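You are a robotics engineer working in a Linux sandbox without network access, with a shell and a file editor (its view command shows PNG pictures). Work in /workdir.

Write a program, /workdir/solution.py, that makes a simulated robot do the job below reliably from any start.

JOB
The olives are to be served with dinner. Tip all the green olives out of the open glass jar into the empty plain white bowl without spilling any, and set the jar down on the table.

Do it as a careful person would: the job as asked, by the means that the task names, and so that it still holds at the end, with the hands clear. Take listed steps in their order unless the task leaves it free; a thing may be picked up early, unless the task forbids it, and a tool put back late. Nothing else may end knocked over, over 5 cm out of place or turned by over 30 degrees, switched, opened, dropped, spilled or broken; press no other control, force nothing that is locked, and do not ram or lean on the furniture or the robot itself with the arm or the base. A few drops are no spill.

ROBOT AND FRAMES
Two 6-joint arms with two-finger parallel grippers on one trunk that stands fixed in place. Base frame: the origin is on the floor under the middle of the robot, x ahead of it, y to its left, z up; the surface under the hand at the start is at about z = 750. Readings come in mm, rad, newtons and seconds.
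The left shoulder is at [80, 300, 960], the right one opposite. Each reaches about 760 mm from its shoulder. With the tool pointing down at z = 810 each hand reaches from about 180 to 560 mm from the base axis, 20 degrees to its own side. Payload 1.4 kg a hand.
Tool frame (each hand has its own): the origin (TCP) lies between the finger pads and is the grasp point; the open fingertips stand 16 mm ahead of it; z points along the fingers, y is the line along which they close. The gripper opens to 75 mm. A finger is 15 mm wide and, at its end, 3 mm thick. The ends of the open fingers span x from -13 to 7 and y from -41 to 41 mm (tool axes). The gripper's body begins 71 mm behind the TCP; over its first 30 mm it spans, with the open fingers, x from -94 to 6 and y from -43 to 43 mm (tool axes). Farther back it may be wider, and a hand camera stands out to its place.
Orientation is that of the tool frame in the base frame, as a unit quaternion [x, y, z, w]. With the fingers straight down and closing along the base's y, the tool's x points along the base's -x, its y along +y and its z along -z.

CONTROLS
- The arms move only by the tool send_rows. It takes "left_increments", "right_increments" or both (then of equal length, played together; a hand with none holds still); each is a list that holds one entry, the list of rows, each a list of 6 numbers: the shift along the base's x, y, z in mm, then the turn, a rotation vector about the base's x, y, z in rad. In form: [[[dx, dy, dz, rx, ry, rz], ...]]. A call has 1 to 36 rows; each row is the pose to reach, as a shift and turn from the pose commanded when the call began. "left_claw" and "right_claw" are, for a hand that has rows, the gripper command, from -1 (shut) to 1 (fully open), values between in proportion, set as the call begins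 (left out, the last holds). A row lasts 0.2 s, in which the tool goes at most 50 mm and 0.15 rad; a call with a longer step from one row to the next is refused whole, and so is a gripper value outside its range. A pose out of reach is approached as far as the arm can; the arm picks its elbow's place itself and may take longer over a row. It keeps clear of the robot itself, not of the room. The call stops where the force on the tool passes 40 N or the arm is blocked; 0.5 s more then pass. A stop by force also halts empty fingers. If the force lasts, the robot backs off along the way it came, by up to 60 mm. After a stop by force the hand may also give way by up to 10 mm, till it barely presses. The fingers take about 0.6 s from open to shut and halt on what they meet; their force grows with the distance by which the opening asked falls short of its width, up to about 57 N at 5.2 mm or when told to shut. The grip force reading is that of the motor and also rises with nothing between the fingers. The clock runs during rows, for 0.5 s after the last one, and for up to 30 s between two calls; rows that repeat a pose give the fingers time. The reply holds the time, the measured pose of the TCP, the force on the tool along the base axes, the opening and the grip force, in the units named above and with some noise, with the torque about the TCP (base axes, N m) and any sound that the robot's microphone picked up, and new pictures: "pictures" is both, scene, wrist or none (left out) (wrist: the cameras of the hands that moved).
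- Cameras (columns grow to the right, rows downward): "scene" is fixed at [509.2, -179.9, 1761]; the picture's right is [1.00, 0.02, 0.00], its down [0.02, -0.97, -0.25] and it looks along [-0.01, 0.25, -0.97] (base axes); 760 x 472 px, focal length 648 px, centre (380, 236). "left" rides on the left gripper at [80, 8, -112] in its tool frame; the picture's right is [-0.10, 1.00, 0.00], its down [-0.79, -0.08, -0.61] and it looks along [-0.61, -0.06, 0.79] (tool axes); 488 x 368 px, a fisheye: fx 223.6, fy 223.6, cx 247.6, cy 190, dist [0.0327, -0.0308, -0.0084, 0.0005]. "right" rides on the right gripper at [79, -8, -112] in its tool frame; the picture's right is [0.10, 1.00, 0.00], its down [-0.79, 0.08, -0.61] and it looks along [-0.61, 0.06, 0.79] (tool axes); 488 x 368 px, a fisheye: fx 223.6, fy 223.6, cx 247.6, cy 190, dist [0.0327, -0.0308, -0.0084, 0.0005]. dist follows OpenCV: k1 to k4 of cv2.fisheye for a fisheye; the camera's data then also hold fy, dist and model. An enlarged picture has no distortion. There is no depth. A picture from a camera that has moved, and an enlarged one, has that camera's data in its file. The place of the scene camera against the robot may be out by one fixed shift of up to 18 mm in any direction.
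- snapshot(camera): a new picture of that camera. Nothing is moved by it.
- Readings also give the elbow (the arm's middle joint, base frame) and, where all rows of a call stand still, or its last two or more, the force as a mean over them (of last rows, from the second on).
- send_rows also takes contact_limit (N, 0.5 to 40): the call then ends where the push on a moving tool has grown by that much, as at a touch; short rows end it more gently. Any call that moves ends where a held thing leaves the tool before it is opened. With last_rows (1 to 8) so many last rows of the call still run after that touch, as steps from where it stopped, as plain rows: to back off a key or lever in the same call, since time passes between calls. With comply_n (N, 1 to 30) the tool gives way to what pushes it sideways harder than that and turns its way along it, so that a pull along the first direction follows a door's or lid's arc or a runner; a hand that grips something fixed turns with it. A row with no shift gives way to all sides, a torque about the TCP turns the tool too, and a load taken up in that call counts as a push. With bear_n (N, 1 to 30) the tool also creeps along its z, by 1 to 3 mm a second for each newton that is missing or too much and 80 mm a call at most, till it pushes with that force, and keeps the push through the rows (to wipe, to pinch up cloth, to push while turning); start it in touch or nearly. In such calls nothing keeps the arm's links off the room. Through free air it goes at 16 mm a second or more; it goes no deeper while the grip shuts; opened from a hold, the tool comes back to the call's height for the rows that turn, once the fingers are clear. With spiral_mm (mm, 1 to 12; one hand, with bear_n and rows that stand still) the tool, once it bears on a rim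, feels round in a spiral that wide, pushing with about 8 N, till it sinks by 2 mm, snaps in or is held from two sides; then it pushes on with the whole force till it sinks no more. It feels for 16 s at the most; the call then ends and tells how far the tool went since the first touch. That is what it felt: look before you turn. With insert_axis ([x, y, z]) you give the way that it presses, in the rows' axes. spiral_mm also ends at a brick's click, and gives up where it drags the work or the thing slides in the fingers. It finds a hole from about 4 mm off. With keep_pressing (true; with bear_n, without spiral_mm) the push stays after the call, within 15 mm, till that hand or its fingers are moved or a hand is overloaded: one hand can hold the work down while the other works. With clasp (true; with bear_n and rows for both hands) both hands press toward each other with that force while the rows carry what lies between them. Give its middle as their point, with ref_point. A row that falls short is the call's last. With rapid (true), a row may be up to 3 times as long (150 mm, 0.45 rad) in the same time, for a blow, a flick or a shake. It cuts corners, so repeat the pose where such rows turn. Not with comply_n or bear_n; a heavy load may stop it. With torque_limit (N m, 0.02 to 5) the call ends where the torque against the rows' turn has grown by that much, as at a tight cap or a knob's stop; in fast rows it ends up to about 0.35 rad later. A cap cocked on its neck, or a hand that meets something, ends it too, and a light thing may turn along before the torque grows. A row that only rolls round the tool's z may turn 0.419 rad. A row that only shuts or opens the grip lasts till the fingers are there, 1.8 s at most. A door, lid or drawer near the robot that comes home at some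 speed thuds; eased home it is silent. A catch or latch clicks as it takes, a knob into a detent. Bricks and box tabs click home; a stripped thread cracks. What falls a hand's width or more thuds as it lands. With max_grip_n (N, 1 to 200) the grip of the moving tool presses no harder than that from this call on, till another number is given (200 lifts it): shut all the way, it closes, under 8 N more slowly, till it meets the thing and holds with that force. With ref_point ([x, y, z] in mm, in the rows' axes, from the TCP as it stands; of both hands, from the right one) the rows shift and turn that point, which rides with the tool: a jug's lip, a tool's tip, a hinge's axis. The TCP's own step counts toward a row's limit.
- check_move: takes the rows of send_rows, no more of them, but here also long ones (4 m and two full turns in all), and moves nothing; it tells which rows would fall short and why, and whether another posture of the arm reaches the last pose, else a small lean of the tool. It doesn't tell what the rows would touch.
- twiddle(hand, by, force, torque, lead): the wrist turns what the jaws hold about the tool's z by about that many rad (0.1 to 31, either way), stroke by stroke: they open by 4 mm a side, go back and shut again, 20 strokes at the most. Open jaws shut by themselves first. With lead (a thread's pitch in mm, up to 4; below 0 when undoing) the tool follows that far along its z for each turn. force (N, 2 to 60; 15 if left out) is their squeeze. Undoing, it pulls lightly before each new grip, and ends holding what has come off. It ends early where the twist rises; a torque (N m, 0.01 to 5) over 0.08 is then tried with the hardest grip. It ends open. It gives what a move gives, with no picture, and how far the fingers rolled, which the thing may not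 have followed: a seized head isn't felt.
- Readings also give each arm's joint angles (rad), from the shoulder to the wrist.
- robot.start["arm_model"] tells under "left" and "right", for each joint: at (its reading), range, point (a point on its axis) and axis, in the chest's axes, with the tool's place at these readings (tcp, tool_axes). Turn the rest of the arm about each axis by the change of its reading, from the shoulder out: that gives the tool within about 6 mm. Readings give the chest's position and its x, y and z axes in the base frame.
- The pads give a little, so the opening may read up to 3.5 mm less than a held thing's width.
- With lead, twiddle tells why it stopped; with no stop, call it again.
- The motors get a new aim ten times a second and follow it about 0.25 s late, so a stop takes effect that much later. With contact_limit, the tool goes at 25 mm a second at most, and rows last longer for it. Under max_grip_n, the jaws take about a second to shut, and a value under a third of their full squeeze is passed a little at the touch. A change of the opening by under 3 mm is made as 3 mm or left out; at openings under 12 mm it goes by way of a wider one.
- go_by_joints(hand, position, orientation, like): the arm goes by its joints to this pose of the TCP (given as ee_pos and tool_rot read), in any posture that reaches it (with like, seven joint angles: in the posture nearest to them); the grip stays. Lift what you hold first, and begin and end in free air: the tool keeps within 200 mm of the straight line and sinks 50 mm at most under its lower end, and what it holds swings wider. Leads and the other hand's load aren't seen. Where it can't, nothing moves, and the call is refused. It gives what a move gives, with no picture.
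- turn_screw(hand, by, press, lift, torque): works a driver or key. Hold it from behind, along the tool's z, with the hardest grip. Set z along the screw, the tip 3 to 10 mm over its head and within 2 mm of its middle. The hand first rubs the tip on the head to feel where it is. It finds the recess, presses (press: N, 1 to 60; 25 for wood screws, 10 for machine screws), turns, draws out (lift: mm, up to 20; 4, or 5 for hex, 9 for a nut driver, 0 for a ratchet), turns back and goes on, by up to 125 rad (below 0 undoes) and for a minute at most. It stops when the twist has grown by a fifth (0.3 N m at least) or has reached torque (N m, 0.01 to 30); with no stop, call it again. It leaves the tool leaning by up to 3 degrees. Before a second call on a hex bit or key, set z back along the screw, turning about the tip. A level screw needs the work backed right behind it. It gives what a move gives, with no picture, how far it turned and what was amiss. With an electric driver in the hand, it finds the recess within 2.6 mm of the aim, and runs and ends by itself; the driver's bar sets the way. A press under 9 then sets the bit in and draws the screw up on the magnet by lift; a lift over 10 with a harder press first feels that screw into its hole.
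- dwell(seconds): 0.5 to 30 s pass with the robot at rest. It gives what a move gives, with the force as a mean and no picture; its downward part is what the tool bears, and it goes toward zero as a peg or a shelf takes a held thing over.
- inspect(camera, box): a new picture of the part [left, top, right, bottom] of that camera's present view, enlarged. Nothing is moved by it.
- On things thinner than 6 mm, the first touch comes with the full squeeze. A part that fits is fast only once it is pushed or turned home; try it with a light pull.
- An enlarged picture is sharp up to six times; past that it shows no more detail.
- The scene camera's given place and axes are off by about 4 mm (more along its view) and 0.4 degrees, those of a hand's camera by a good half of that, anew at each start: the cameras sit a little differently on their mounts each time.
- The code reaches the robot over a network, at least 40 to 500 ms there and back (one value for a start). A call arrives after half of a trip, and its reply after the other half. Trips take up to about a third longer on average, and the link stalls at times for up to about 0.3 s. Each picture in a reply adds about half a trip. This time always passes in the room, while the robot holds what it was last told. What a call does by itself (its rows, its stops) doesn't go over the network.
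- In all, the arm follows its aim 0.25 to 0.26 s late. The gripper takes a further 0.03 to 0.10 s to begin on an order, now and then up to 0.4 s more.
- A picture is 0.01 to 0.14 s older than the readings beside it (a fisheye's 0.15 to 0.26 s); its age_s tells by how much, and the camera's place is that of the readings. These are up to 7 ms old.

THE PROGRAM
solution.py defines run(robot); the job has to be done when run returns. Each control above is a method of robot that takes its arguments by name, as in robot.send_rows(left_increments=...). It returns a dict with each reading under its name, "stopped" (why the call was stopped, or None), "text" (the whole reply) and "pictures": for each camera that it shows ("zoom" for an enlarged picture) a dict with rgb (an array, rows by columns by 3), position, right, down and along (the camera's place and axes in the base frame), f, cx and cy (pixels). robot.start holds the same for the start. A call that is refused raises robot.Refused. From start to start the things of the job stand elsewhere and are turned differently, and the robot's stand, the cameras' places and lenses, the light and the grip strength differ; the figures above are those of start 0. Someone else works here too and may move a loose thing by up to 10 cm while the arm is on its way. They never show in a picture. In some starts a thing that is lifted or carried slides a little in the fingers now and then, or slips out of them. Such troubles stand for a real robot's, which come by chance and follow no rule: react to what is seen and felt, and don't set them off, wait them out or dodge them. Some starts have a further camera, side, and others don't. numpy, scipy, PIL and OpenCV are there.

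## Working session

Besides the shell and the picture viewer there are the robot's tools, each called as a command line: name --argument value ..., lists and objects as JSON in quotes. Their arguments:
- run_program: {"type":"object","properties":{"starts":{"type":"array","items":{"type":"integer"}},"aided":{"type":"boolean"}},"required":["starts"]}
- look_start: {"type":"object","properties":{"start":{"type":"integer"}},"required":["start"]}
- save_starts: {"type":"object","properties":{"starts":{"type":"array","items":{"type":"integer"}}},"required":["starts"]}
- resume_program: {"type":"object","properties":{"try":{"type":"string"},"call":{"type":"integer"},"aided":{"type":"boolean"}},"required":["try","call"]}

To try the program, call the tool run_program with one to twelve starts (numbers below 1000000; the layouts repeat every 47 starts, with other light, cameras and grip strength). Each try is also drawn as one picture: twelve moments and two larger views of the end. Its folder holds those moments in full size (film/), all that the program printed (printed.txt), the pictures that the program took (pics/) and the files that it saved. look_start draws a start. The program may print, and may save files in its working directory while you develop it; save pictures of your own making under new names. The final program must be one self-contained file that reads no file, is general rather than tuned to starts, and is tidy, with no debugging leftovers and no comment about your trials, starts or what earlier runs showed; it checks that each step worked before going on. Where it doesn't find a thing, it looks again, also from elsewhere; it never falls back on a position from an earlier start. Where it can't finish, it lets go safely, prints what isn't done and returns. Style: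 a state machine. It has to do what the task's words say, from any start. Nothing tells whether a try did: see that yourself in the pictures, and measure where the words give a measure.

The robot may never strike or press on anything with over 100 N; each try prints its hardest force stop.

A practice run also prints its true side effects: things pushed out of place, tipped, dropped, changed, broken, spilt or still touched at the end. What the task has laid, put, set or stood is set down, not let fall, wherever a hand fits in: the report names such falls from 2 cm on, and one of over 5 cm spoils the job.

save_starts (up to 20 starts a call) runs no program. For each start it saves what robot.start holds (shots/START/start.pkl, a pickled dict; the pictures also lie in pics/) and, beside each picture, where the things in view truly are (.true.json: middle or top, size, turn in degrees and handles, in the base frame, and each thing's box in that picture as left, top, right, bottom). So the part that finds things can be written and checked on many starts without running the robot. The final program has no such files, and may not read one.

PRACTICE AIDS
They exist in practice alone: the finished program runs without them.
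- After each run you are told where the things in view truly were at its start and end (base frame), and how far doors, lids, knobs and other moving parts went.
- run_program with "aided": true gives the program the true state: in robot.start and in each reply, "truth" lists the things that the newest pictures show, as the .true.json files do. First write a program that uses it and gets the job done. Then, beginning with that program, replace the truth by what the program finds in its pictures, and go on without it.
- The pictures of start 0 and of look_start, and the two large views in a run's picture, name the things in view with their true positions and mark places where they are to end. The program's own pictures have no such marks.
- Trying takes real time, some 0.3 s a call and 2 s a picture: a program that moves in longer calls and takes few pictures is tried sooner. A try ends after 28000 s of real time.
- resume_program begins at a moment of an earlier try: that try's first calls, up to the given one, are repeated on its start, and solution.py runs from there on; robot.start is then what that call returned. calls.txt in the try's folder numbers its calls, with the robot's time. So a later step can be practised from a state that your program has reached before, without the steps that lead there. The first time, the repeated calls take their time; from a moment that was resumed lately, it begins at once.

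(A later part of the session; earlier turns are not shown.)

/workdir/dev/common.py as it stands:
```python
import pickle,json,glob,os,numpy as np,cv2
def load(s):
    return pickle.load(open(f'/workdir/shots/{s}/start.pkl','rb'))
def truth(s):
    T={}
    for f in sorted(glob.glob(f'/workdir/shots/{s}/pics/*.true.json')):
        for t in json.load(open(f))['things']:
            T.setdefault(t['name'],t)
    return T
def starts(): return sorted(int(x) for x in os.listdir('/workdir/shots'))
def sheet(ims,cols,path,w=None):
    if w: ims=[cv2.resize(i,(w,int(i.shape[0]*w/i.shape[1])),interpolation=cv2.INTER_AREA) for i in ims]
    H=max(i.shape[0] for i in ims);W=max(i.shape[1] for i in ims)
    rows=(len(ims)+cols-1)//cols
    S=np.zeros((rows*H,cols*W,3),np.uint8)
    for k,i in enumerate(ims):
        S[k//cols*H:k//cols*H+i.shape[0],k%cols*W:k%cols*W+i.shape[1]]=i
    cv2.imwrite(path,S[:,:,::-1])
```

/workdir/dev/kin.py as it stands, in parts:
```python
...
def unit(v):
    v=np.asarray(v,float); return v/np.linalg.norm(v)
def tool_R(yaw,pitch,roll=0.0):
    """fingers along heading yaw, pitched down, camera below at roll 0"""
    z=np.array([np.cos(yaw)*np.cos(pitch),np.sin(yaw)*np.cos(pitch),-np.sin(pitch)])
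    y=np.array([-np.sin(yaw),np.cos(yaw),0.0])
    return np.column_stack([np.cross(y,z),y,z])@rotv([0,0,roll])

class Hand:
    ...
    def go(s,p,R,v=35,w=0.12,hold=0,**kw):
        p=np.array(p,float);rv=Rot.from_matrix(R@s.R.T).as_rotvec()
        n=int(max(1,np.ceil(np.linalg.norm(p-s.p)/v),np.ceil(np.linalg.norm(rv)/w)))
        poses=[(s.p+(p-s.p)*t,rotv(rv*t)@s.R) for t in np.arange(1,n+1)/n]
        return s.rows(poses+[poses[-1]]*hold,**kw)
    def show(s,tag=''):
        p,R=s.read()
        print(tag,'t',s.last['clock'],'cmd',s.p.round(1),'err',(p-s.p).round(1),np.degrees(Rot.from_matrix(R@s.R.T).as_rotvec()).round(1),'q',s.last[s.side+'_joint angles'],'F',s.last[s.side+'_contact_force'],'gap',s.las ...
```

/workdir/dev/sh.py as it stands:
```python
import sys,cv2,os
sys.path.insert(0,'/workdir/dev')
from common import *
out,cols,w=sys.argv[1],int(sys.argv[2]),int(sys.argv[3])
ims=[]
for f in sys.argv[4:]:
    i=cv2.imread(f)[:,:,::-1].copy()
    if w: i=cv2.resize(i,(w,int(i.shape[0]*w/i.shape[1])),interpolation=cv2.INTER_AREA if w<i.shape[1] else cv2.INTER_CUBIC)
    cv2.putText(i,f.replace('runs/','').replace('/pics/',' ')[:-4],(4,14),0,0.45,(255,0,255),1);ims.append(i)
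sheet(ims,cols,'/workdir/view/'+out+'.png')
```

View /workdir/view/a.png

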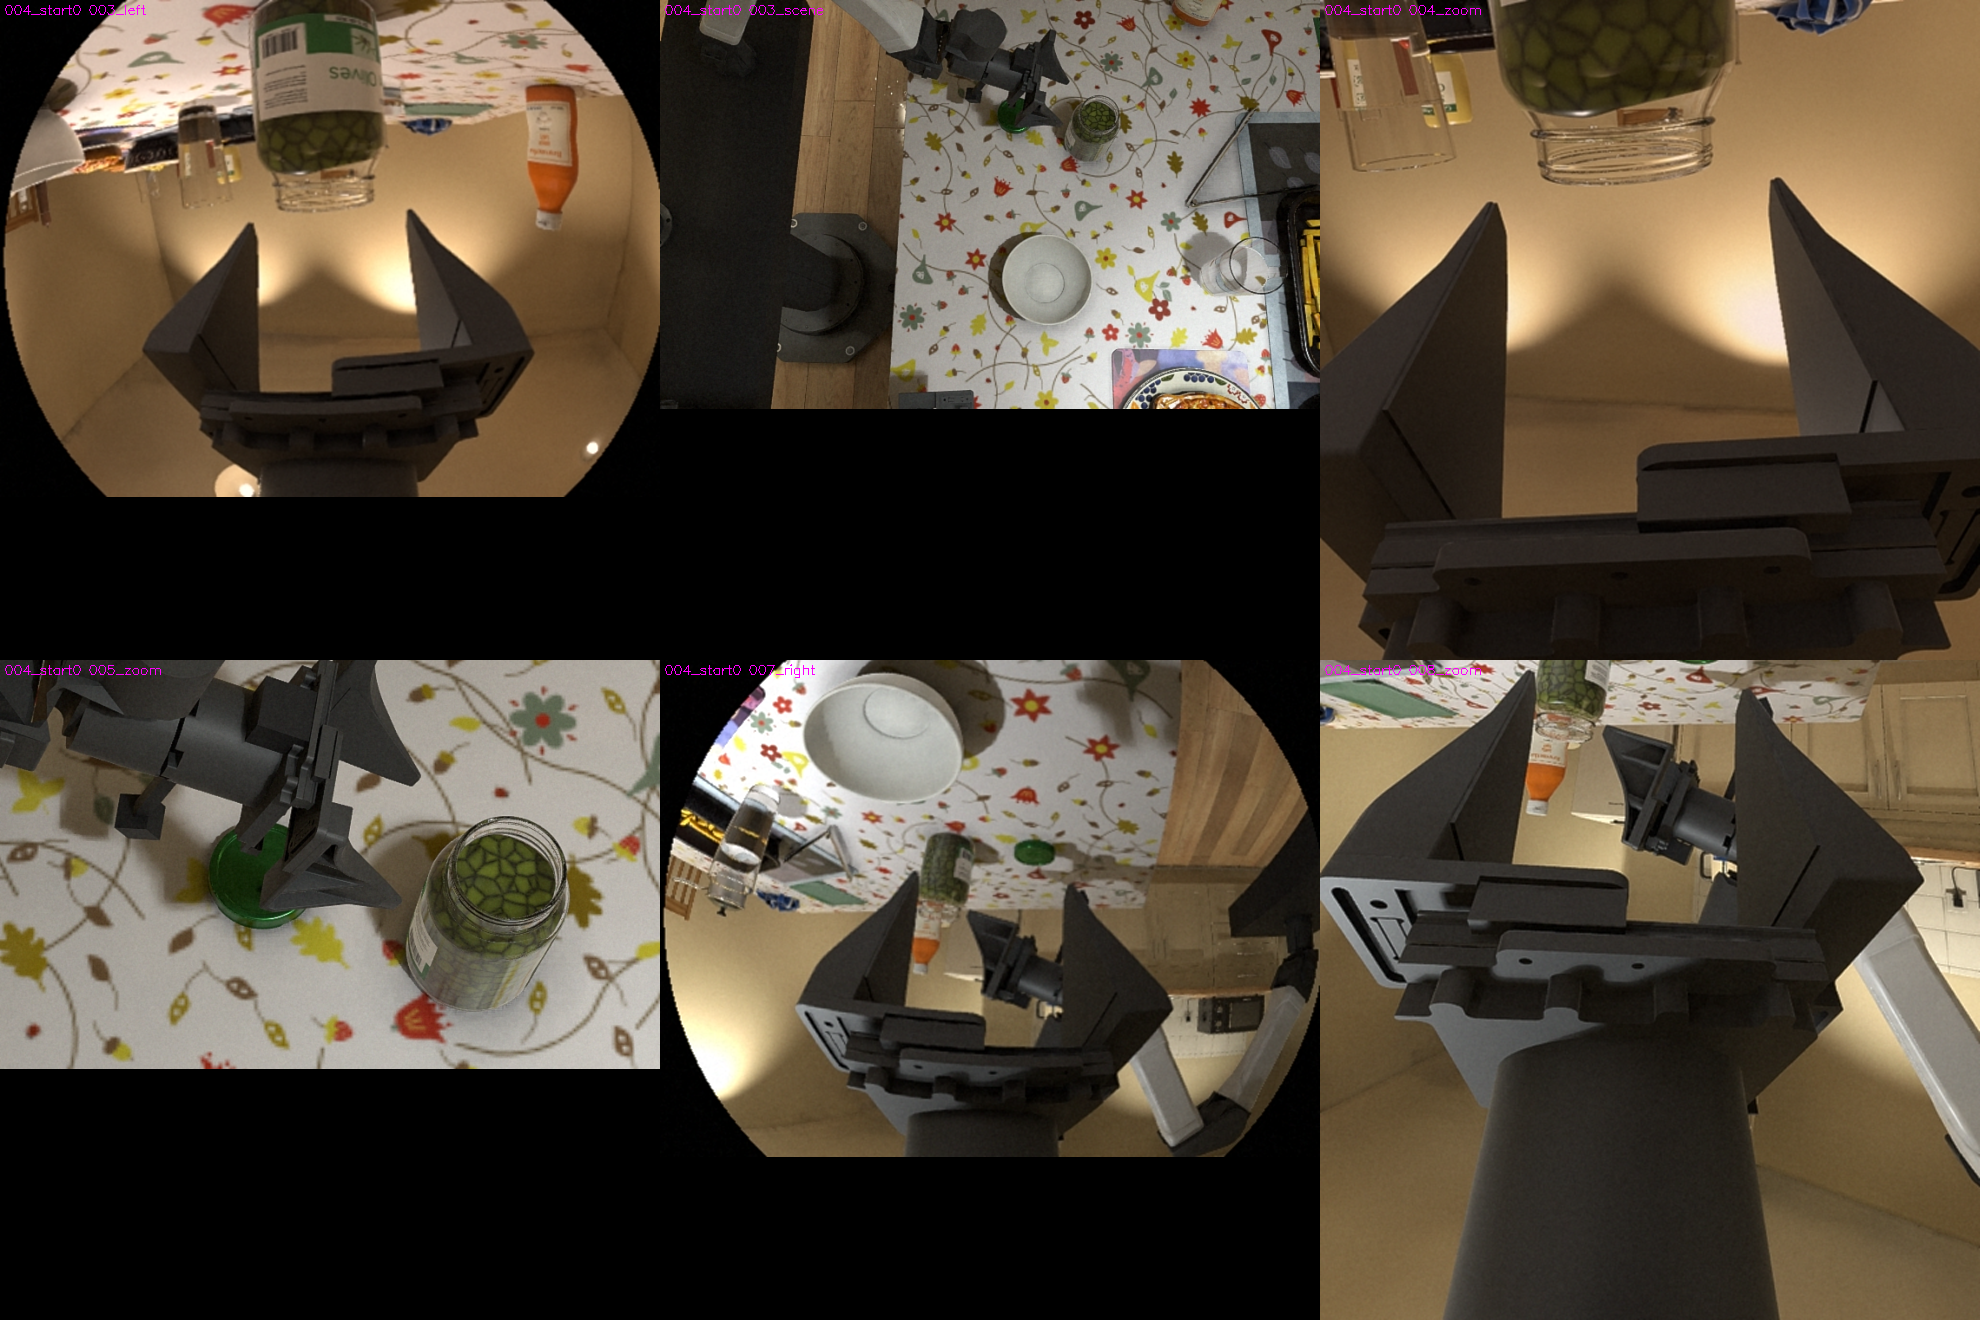

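View /workdir/runs/004_start0/film.png

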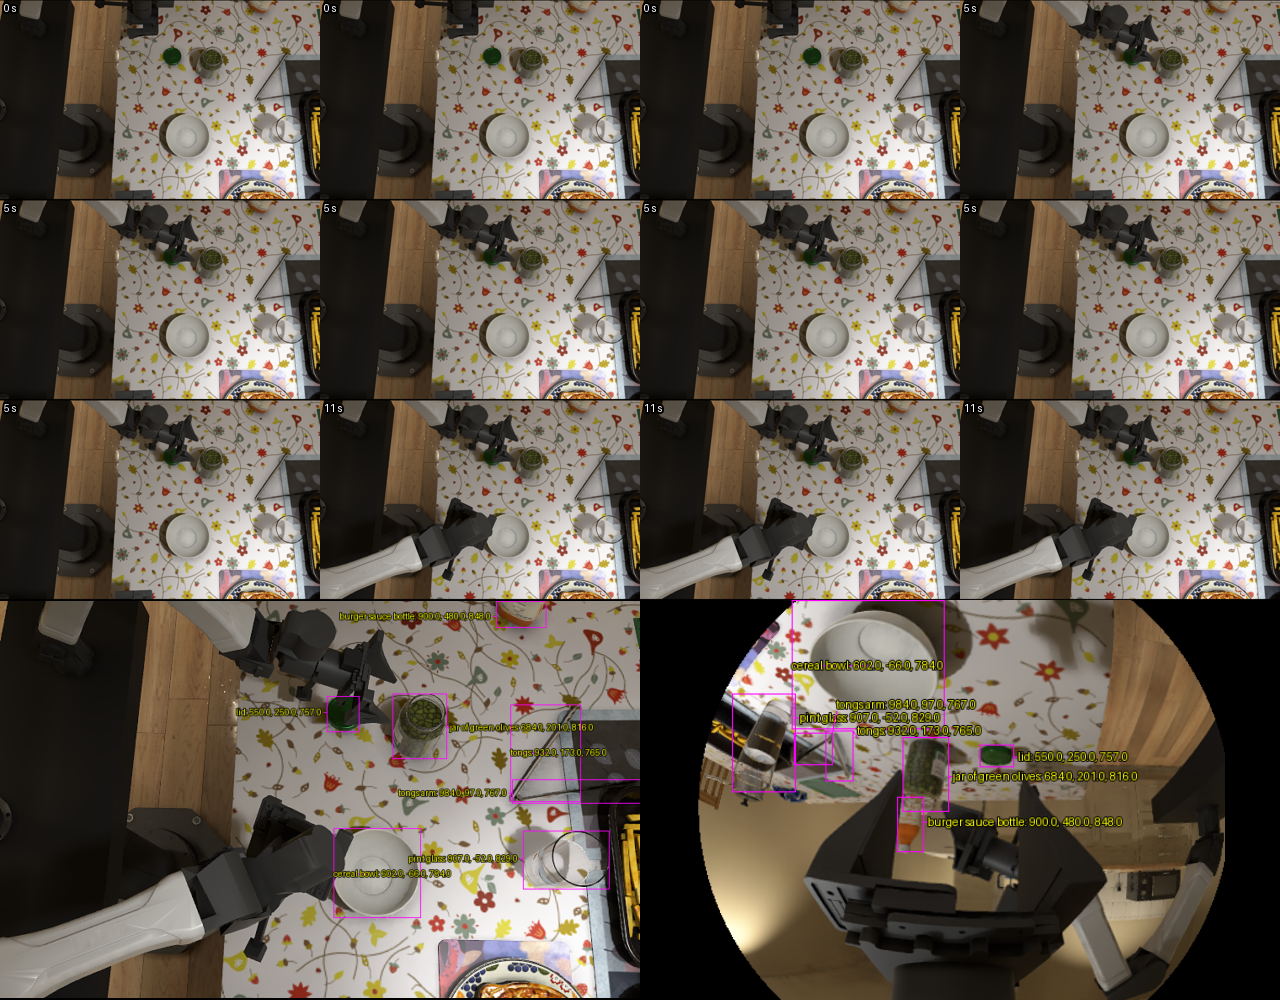

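```bash
cd /workdir; cat >> dev/common.py <<'E'
def pic(path):
    c=json.load(open(path+'.json'))
    c={k:(np.array(v) if isinstance(v,list) else v) for k,v in c.items()}
    c['rgb']=cv2.imread(path+'.png')[:,:,::-1].copy();return c
def project(c,P):
    d=(np.asarray(P,float)-c['position'])@np.array([c['right'],c['down'],c['along']]).T
    x,y,z=d[...,0],d[...,1],d[...,2]
    if c.get('model')=='fisheye':
        r=np.hypot(x,y)+1e-9;t=np.arctan2(r,z);k=c['dist'];t2=np.minimum(t,1.35)**2
        s=t*(1+t2*(k[0]+t2*(k[1]+t2*(k[2]+t2*k[3]))))/r
    else:
        s=1/np.maximum(z,1e-3)
        if c.get('model')=='radial':
            k=c['dist'];r2=np.minimum((x*x+y*y)*s*s,1.5);s=s*(1+r2*(k[0]+r2*(k[1]+r2*k[4])))
    return np.stack([c['cx']+c['f']*x*s,c['cy']+c.get('fy',c['f'])*y*s],-1)
def circle(c,r,z,n=72):
    a=np.linspace(0,2*np.pi,n,endpoint=False);return np.stack([c[0]+r*np.cos(a),c[1]+r*np.sin(a),np.full(n,z)],1)
def dots(im,uv,s=1,col=(255,0,255)):
    for u in np.reshape(uv,(-1,2)):
        if np.all(np.abs(u)<1e4): cv2.circle(im,(int(round(u[0]*s)),int(round(u[1]*s))),1,col,-1)
E
cat > dev/b.py <<'E'
from common import *
ims=[]
for n,s in (('003_left',2),('004_zoom',2),('005_zoom',1.28),('007_right',2)):
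    c=pic('/workdir/runs/004_start0/pics/'+n)
    im=cv2.resize(c['rgb'],None,fx=s,fy=s,interpolation=cv2.INTER_CUBIC)
    for r,z in ((33,883),(42,850),(42,755)): dots(im,project(c,circle((684,201),r,z)),s)
    dots(im,project(c,circle((602,-66),75,818)),s);dots(im,project(c,circle((550,250),36,764)),s)
    ims.append(im[:740])
sheet(ims,2,'/workdir/view/a.png')
E
cd dev; python3 b.py
```

```text
(no output)
```

View /workdir/view/a.png

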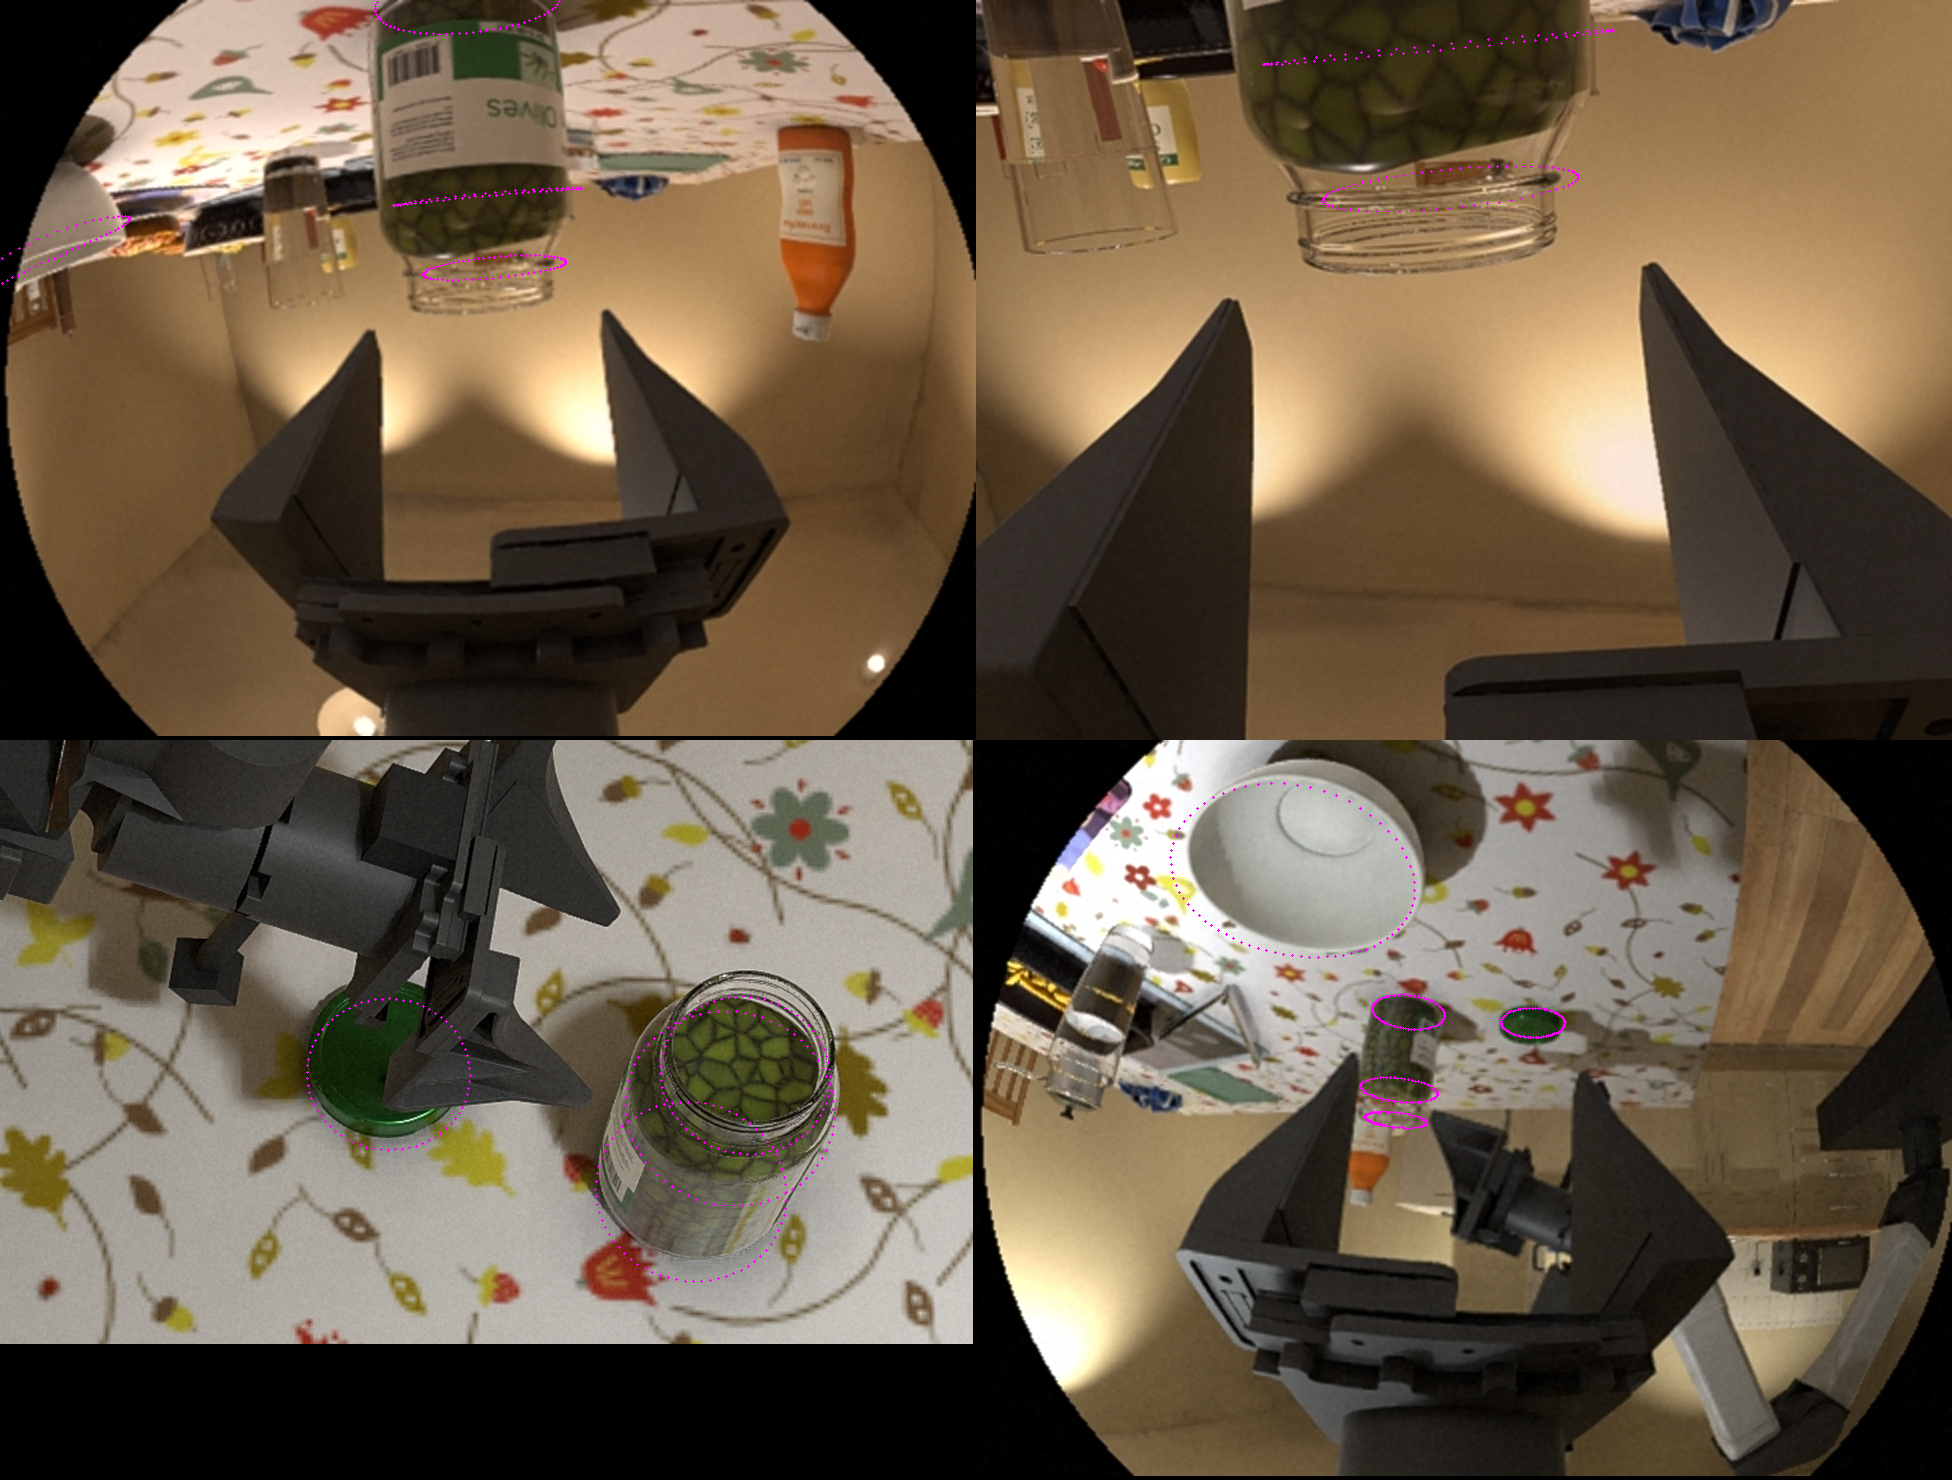

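```bash
cd /workdir; cat dev/kin.py > solution.py; cat >> solution.py <<'E'
def run(robot):
    T={t['name']:t for t in robot.start['truth']}
    print(T['jar of green olives'],T['cereal bowl'])
    J=np.array(T['jar of green olives']['centre'])
    L=Hand(robot,'left');Rr=Hand(robot,'right')
    yaw=np.arctan2(J[1]-300,J[0]-60);d=np.array([np.cos(yaw),np.sin(yaw),0]);e=np.cross([0,0,1],d)
    N=np.array([J[0],J[1],872])
    L.go(L.p+[0,0,80],L.R);L.show()
    R=tool_R(yaw,0.15)
    L.go(N-d*90+[0,0,80],R);L.show()
    r=L.go(N-d*80-e*6+[0,0,5],R,pictures='wrist',hold=2);L.show()
    z=robot.inspect(camera='left',box=[160,20,320,190])
    z=robot.inspect(camera='left',box=[185,105,300,190])
    r=L.go(N-d*40-e*6+[0,0,10],R,pictures='wrist',hold=2);L.show()
    z=robot.inspect(camera='left',box=[150,0,330,200])
    z=robot.inspect(camera='left',box=[165,100,320,215])
    Rr.go(Rr.p+[0,0,120],Rr.R)
    Rr.go([560,0,1020],tool_R(1.3,0.5));
    r=Rr.go([620,100,960],tool_R(1.4,0.6),pictures='wrist',hold=2);Rr.show()
    z=robot.inspect(camera='right',box=[150,40,400,220])
E
```

```text
(no output)
```

run_program --starts '[0]' --aided true

```text
start 0: the program ran to its end; ended at 14 s after 12 calls; force stops 0; side effects: none; picture: runs/005_start0/film.png
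truly, at the start (base frame, mm): jar of green olives middle [684.0, 201.0, 816.0], turned -161.0 degrees; cereal bowl middle [602.0, -66.0, 784.0], turned -52.0 degrees; lid middle [550.0, 250.0, 757.0], turned -90.0 degrees; dinner fork middle [705.0, -383.0, 772.0], turned 19.0 degrees; piece of stuffing middle [763.0, -320.0, 769.0], turned -51.0 degrees; piece of stuffing middle [784.0, -327.0, 768.0], turned -90.0 degrees
truly, at the end (base frame, mm): jar of green olives middle [684.0, 201.0, 816.0], turned -161.0 degrees; cereal bowl middle [602.0, -66.0, 784.0], turned -52.0 degrees; lid middle [550.0, 250.0, 757.0], turned -90.0 degrees; tongs middle [932.0, 173.0, 765.0], turned -90.0 degrees; tongs arm middle [984.0, 97.0, 767.0], turned to -0.0 degrees (shut 0.0, open 44.0); pint glass middle [907.0, -52.0, 829.0], turned -90.0 degrees; burger sauce bottle middle [900.0, 480.0, 848.0], turned -30.0 degrees; burger sauce bottle flip lid middle [900.0, 480.0, 950.0], turned to -0.0 degrees (shut 0.0, open 150.0)
truly, parts that move: burger sauce bottle flip lid turns from 0 (shut) to 150 (open) degrees: -0 at the start, -0 to -0 on the way, -0 at the end; tongs arm turns from 0 (shut) to 44 (open) degrees: -0 at the start, -0 to -0 on the way, -0 at the end
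{'name': 'jar of green olives', 'centre': [684.0, 201.0, 816.0], 'size': [84.0, 84.0, 133.0], 'yaw': -161.0, 'tilt': 0, 'foot_top_z': [750.0, 883.0]} {'name': 'cereal bowl', 'centre': [602.0, -66.0, 784.0], 'size': [150.0, 148.0, 68.0], 'yaw': -52.0, 'tilt': 0, 'foot_top_z': [750.0, 818.0]}
 t 1.2 cmd [398.6 302.6 965.7] err [-0.2  1.2 -6.6] [-0.   0.8  0.1] q [-0.009, 0.436, 0.0, 1.375, 1.337, 1.576, -0.005] F [-1.1, -0.1, -2.2] gap 74.9 0.1
 t 4.2 cmd [595.1 215.1 952. ] err [2.5 2.8 6.4] [-0.2 -0.7  0.2] q [0.15, 0.403, 0.0, 2.136, -0.831, 1.566, 0.002] F [-3.2, 0.5, 3.2] gap 74.9 0.0
 t 5.8 cmd [604.  207.6 877. ] err [-0.4  2.7  0.6] [-0.1  0.4 -0.2] q [0.164, 0.658, 0.0, 2.142, -1.07, 1.576, 0.003] F [-3.0, 1.5, 2.5] gap 74.9 0.1
 t 7.5 cmd [643.6 201.3 882. ] err [-0.2  2.4  6.2] [-0.3 -0.8 -0.2] q [0.164, 0.73, 0.0, 1.948, -0.974, 1.576, 0.003] F [-3.8, 1.2, 1.9] gap 74.9 0.1
 t 13.9 cmd [620. 100. 960.] err [-35.8 -59.8  39.6] [ 4.  -1.1 -3.5] q [0.421, 1.103, 0.0, 0.328, 0.904, 0.815, -0.585] F [1.5, 0.2, 0.1] gap 74.9 0.0
```

```bash
cd /workdir; python3 dev/sh.py a 3 640 runs/005_start0/pics/00[1-9]*.png runs/005_start0/pics/01*.png
```

```text
(no output)
```

View /workdir/view/a.png

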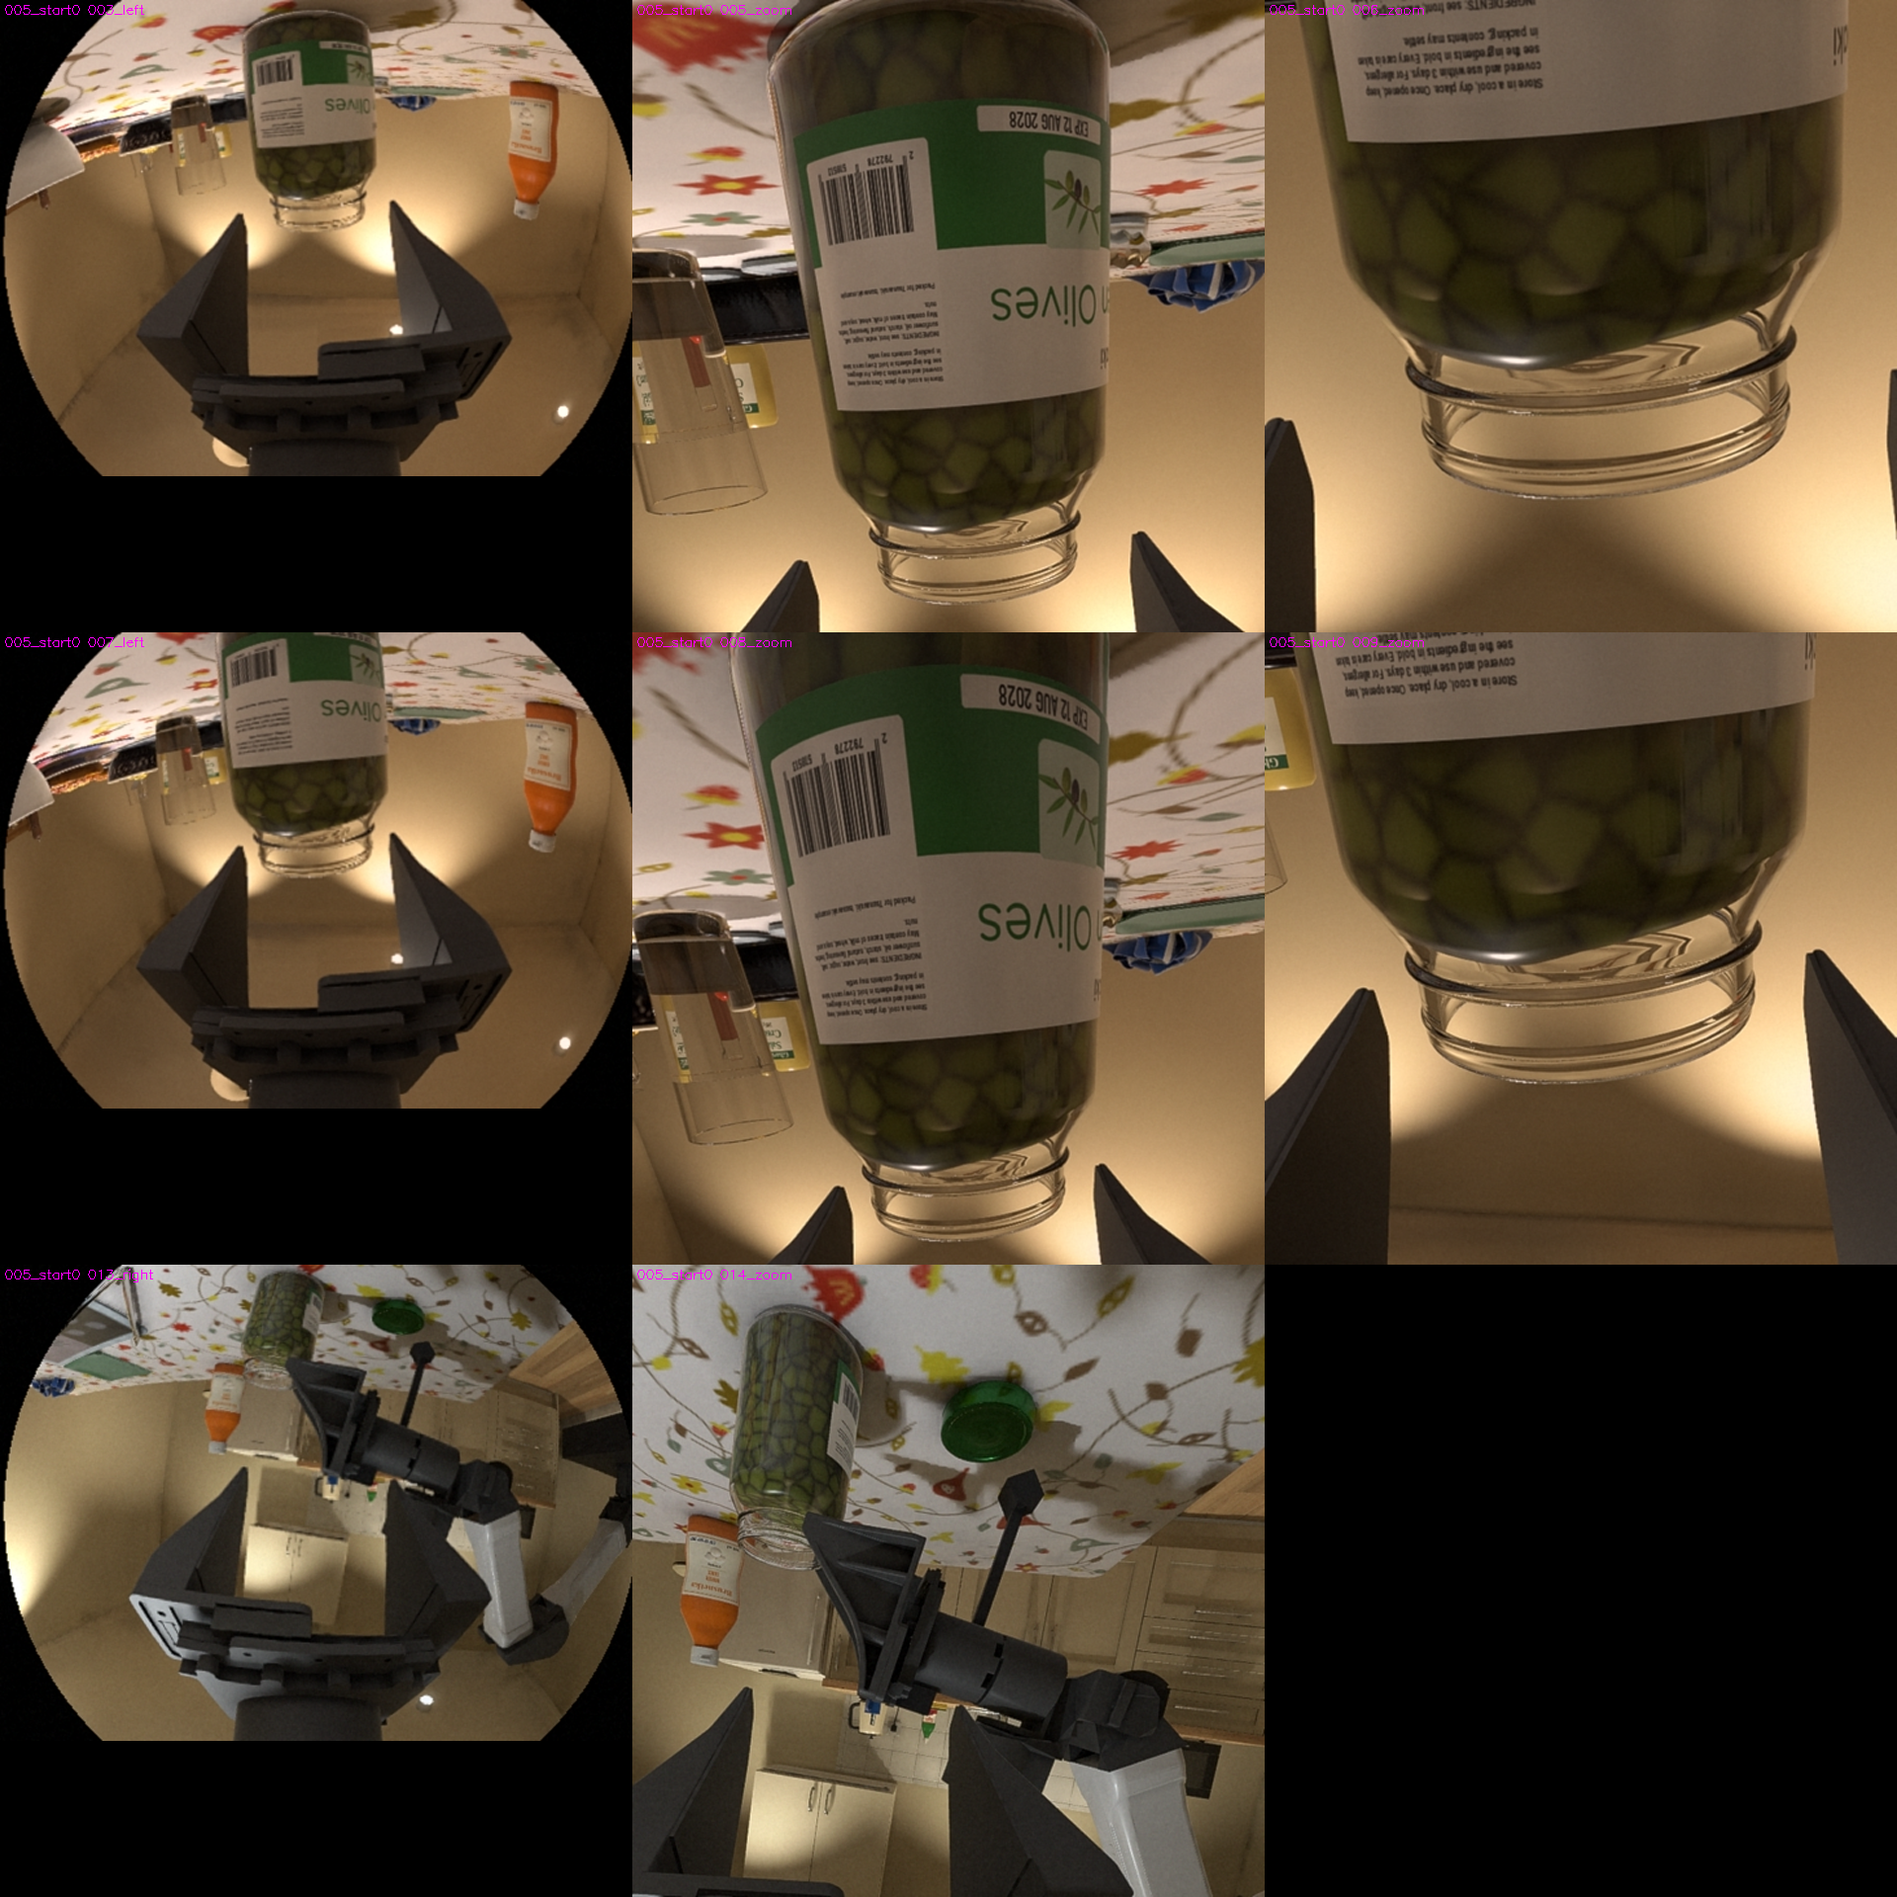

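```bash
cd /workdir; cat > dev/c.py <<'E'
from common import *
from kin import *
ims=[]
for s in starts():
    d=load(s);T=truth(s)
    c=d['pictures']['left'];R=Rot.from_quat(d['left_tool_rot']).as_matrix();p=np.array(d['left_ee_pos'])
    if s<12 or c['f']!=223.6: print(s,((c['position']-p)@R).round(1),(c['along']@R).round(3),(c['right']@R).round(3),c['f'],c['cx'],c['rgb'].shape,p,d['left_finger_gap'],T.get('dinner plate',{}).get('centre'),T.get('dinner fork',{}).get('yaw'))
    if s<20:
        im=cv2.resize(c['rgb'],None,fx=3,fy=3,interpolation=cv2.INTER_CUBIC)
        P=np.array([[x,y,16] for x in (7,0) for y in (-37.5,37.5)])@R.T+p
        dots(im,project(c,P),3);ims.append(im[420:600,510:990])
sheet(ims,4,'/workdir/view/a.png')
print([ (s,load(s)['pictures']['side'].get('model'),load(s)['pictures']['side']['position'].round().tolist()) for s in starts()[:30] if 'side' in load(s)['pictures']])
F=np.array([truth(s)['dinner fork']['centre'] for s in starts() if 'dinner fork' in truth(s)]);print(F.min(0),F.max(0))
E
cd dev; python3 c.py
```

```text
0 [  80.     7.9 -112. ] [-0.609 -0.061  0.791] [-0.097  0.995  0.002] 223.6 247.6 (368, 488, 3) [398.6 302.6 885.7] 74.9 None 19.0
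1 [  79.4    8.3 -112. ] [-0.61  -0.061  0.79 ] [-0.098  0.995  0.001] 223.6 247.6 (368, 488, 3) [399.9 299.5 893.5] 74.9 [790.0, -384.0, 765.0] 19.0
2 [  79.4    8.1 -112.1] [-0.609 -0.059  0.791] [-0.098  0.995 -0.001] 223.6 247.6 (368, 488, 3) [397.7 302.9 886.3] 75.1 [790.0, -284.0, 765.0] 19.0
3 [  80.2    8.1 -112.1] [-0.609 -0.06   0.791] [-0.098  0.995  0.   ] 223.6 247.6 (368, 488, 3) [398.4 301.3 885.5] 75.1 None 19.0
4 [  79.7    7.4 -111.5] [-0.61 -0.06  0.79] [-0.098  0.995  0.   ] 223.6 247.6 (368, 488, 3) [396.8 300.  885.5] 74.9 None 19.0
5 [  79.6    7.  -112. ] [-0.609 -0.059  0.791] [-0.097  0.995 -0.   ] 223.6 247.6 (368, 488, 3) [397.3 302.6 884.7] 74.9 None 19.0
6 [  80.     7.5 -112.1] [-0.609 -0.057  0.791] [-0.096  0.995 -0.003] 223.6 247.6 (368, 488, 3) [398.  299.6 885.5] 75.0 None 19.0
7 [  80.1    7.3 -111.7] [-0.609 -0.061  0.791] [-0.1    0.995 -0.   ] 223.6 247.6 (368, 488, 3) [399.  299.1 885.8] 75.0 None 19.0
8 [  79.1    7.2 -112.2] [-0.608 -0.06   0.792] [-0.099  0.995 -0.001] 223.6 247.6 (368, 488, 3) [397.9 299.5 886.2] 74.9 None 19.0
9 [  79.9    8.1 -111.6] [-0.61  -0.058  0.79 ] [-0.097  0.995 -0.002] 223.6 247.6 (368, 488, 3) [397.  299.7 885.2] 75.0 None 19.0
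10 [  79.6    7.9 -112. ] [-0.61  -0.058  0.79 ] [-0.097  0.995 -0.001] 223.6 247.6 (368, 488, 3) [399.3 301.3 885.2] 75.0 None 19.0
11 [  79.1    7.3 -112.1] [-0.611 -0.06   0.789] [-0.098  0.995  0.   ] 223.6 247.6 (368, 488, 3) [398.4 300.8 885.3] 74.9 [790.0, -284.0, 765.0] 19.0
[(1, 'radial', [506.0, -405.0, 2071.0]), (2, 'radial', [376.0, -389.0, 2029.0]), (3, 'radial', [324.0, 3.0, 1743.0]), (4, 'radial', [256.0, -91.0, 1754.0]), (8, 'radial', [266.0, 81.0, 1723.0]), (9, 'radial', [261.0, 107.0, 1720.0]), (10, 'radial', [656.0, 204.0, 1726.0]), (11, 'radial', [652.0, -55.0, 2082.0]), (12, 'radial', [618.0, -38.0, 2111.0]), (13, 'radial', [779.0, 180.0, 2044.0]), (14, 'radial', [127.0, 48.0, 1737.0]), (15, 'radial', [463.0, -416.0, 2032.0]), (18, 'radial', [274.0, -104.0, 2086.0]), (19, 'radial', [514.0, 383.0, 2076.0]), (21, 'radial', [828.0, -186.0, 1725.0]), (22, 'radial', [358.0, -2.0, 1751.0]), (23, 'radial', [212.0, 70.0, 1747.0]), (24, 'radial', [731.0, 130.0, 1775.0]), (25, 'radial', [585.0, -45.0, 2114.0]), (26, 'radial', [873.0, -272.0, 2091.0]), (27, 'radial', [870.0, 52.0, 2083.0]), (29, 'radial', [455.0, 246.0, 1713.0])]
[ 655. -433.  772.] [ 755. -333.  772.]
```

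View /workdir/view/a.png

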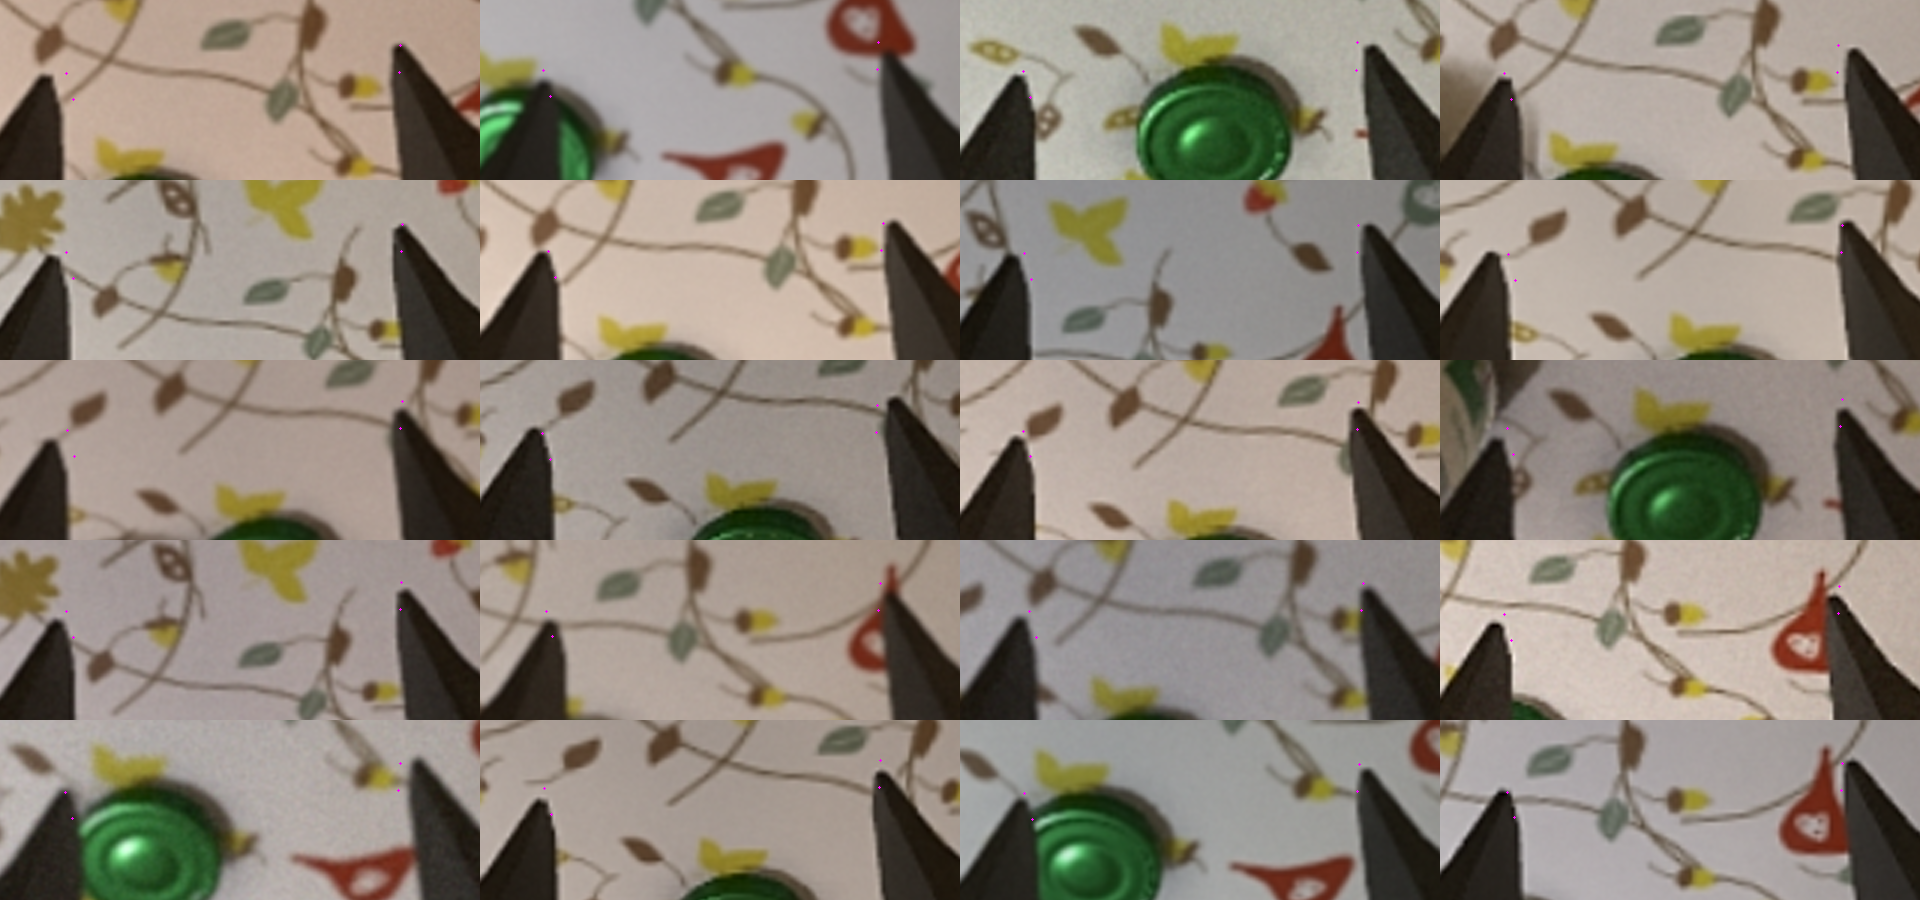

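```bash
cd /workdir; cat > dev/d.py <<'E'
from common import *
from kin import *
from scipy.optimize import least_squares
def ray(c,uv):
    uv=np.array(uv,float);v=(uv[:,:1]-c['cx'])/c['f']*c['right']+(uv[:,1:]-c['cy'])/c['f']*c['down']+c['along'];return v/np.linalg.norm(v,axis=1)[:,None]
ims=[]
c=pic('/workdir/runs/005_start0/pics/005_zoom');k=488/640
Lr=ray(c,np.array([(137,65),(203,470)])*k);Rr=ray(c,np.array([(484,90),(480,470)])*k)
n1=unit(np.cross(*Lr));n2=unit(np.cross(*Rr));a=unit(np.cross(n1,n2));a*=np.sign(a[2])
l=unit(Lr[0]-a*(a@Lr[0]));r=unit(Rr[0]-a*(a@Rr[0]));half=np.arccos(l@r)/2;D=42/np.sin(half);m=unit(l+r)
print('axis',a,'D',D,'read D',np.linalg.norm(c['position'][:2]-[684,201]),c['position'])
e=np.cross(a,m)
# unwrap: for lateral tangent radius rr and height h at the tangent point
for nm in ('005_zoom','006_zoom'):
    cc=pic('/workdir/runs/005_start0/pics/'+nm)
    rr,h=np.meshgrid(np.arange(-50,50,1/8),np.arange(70,-100,-1/8))
    s=rr/D;co=np.sqrt(1-s*s);t=D*co
    P=c['position']+(t*co)[...,None]*m+(t*s)[...,None]*e+h[...,None]*a
    uv=(project(cc,P)-0.5).astype(np.float32)
    im=cv2.remap(cc['rgb'],uv[...,0],uv[...,1],cv2.INTER_CUBIC);im=(255*(im/255.)**0.7).astype(np.uint8)
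    for hh in range(-90,70,5):
        y=int((70-hh)*8);cv2.line(im,(0,y),(30,y),(255,0,255));cv2.line(im,(770,y),(800,y),(255,0,255));cv2.putText(im,str(hh),(30,y+4),0,0.4,(255,0,255))
    for x in (-42,-35,-33,33,35,42):
        im[::8,int((x+50)*8)]=(0,0,255)
    ims.append(im)
sheet(ims,2,'/workdir/view/a.png')
E
cd dev; python3 d.py
```

```text
axis [-0.08759272 -0.00579963  0.99613949] D 200.75110635285066 read D 204.72588991136416 [482.5 237.2 816.4]
```

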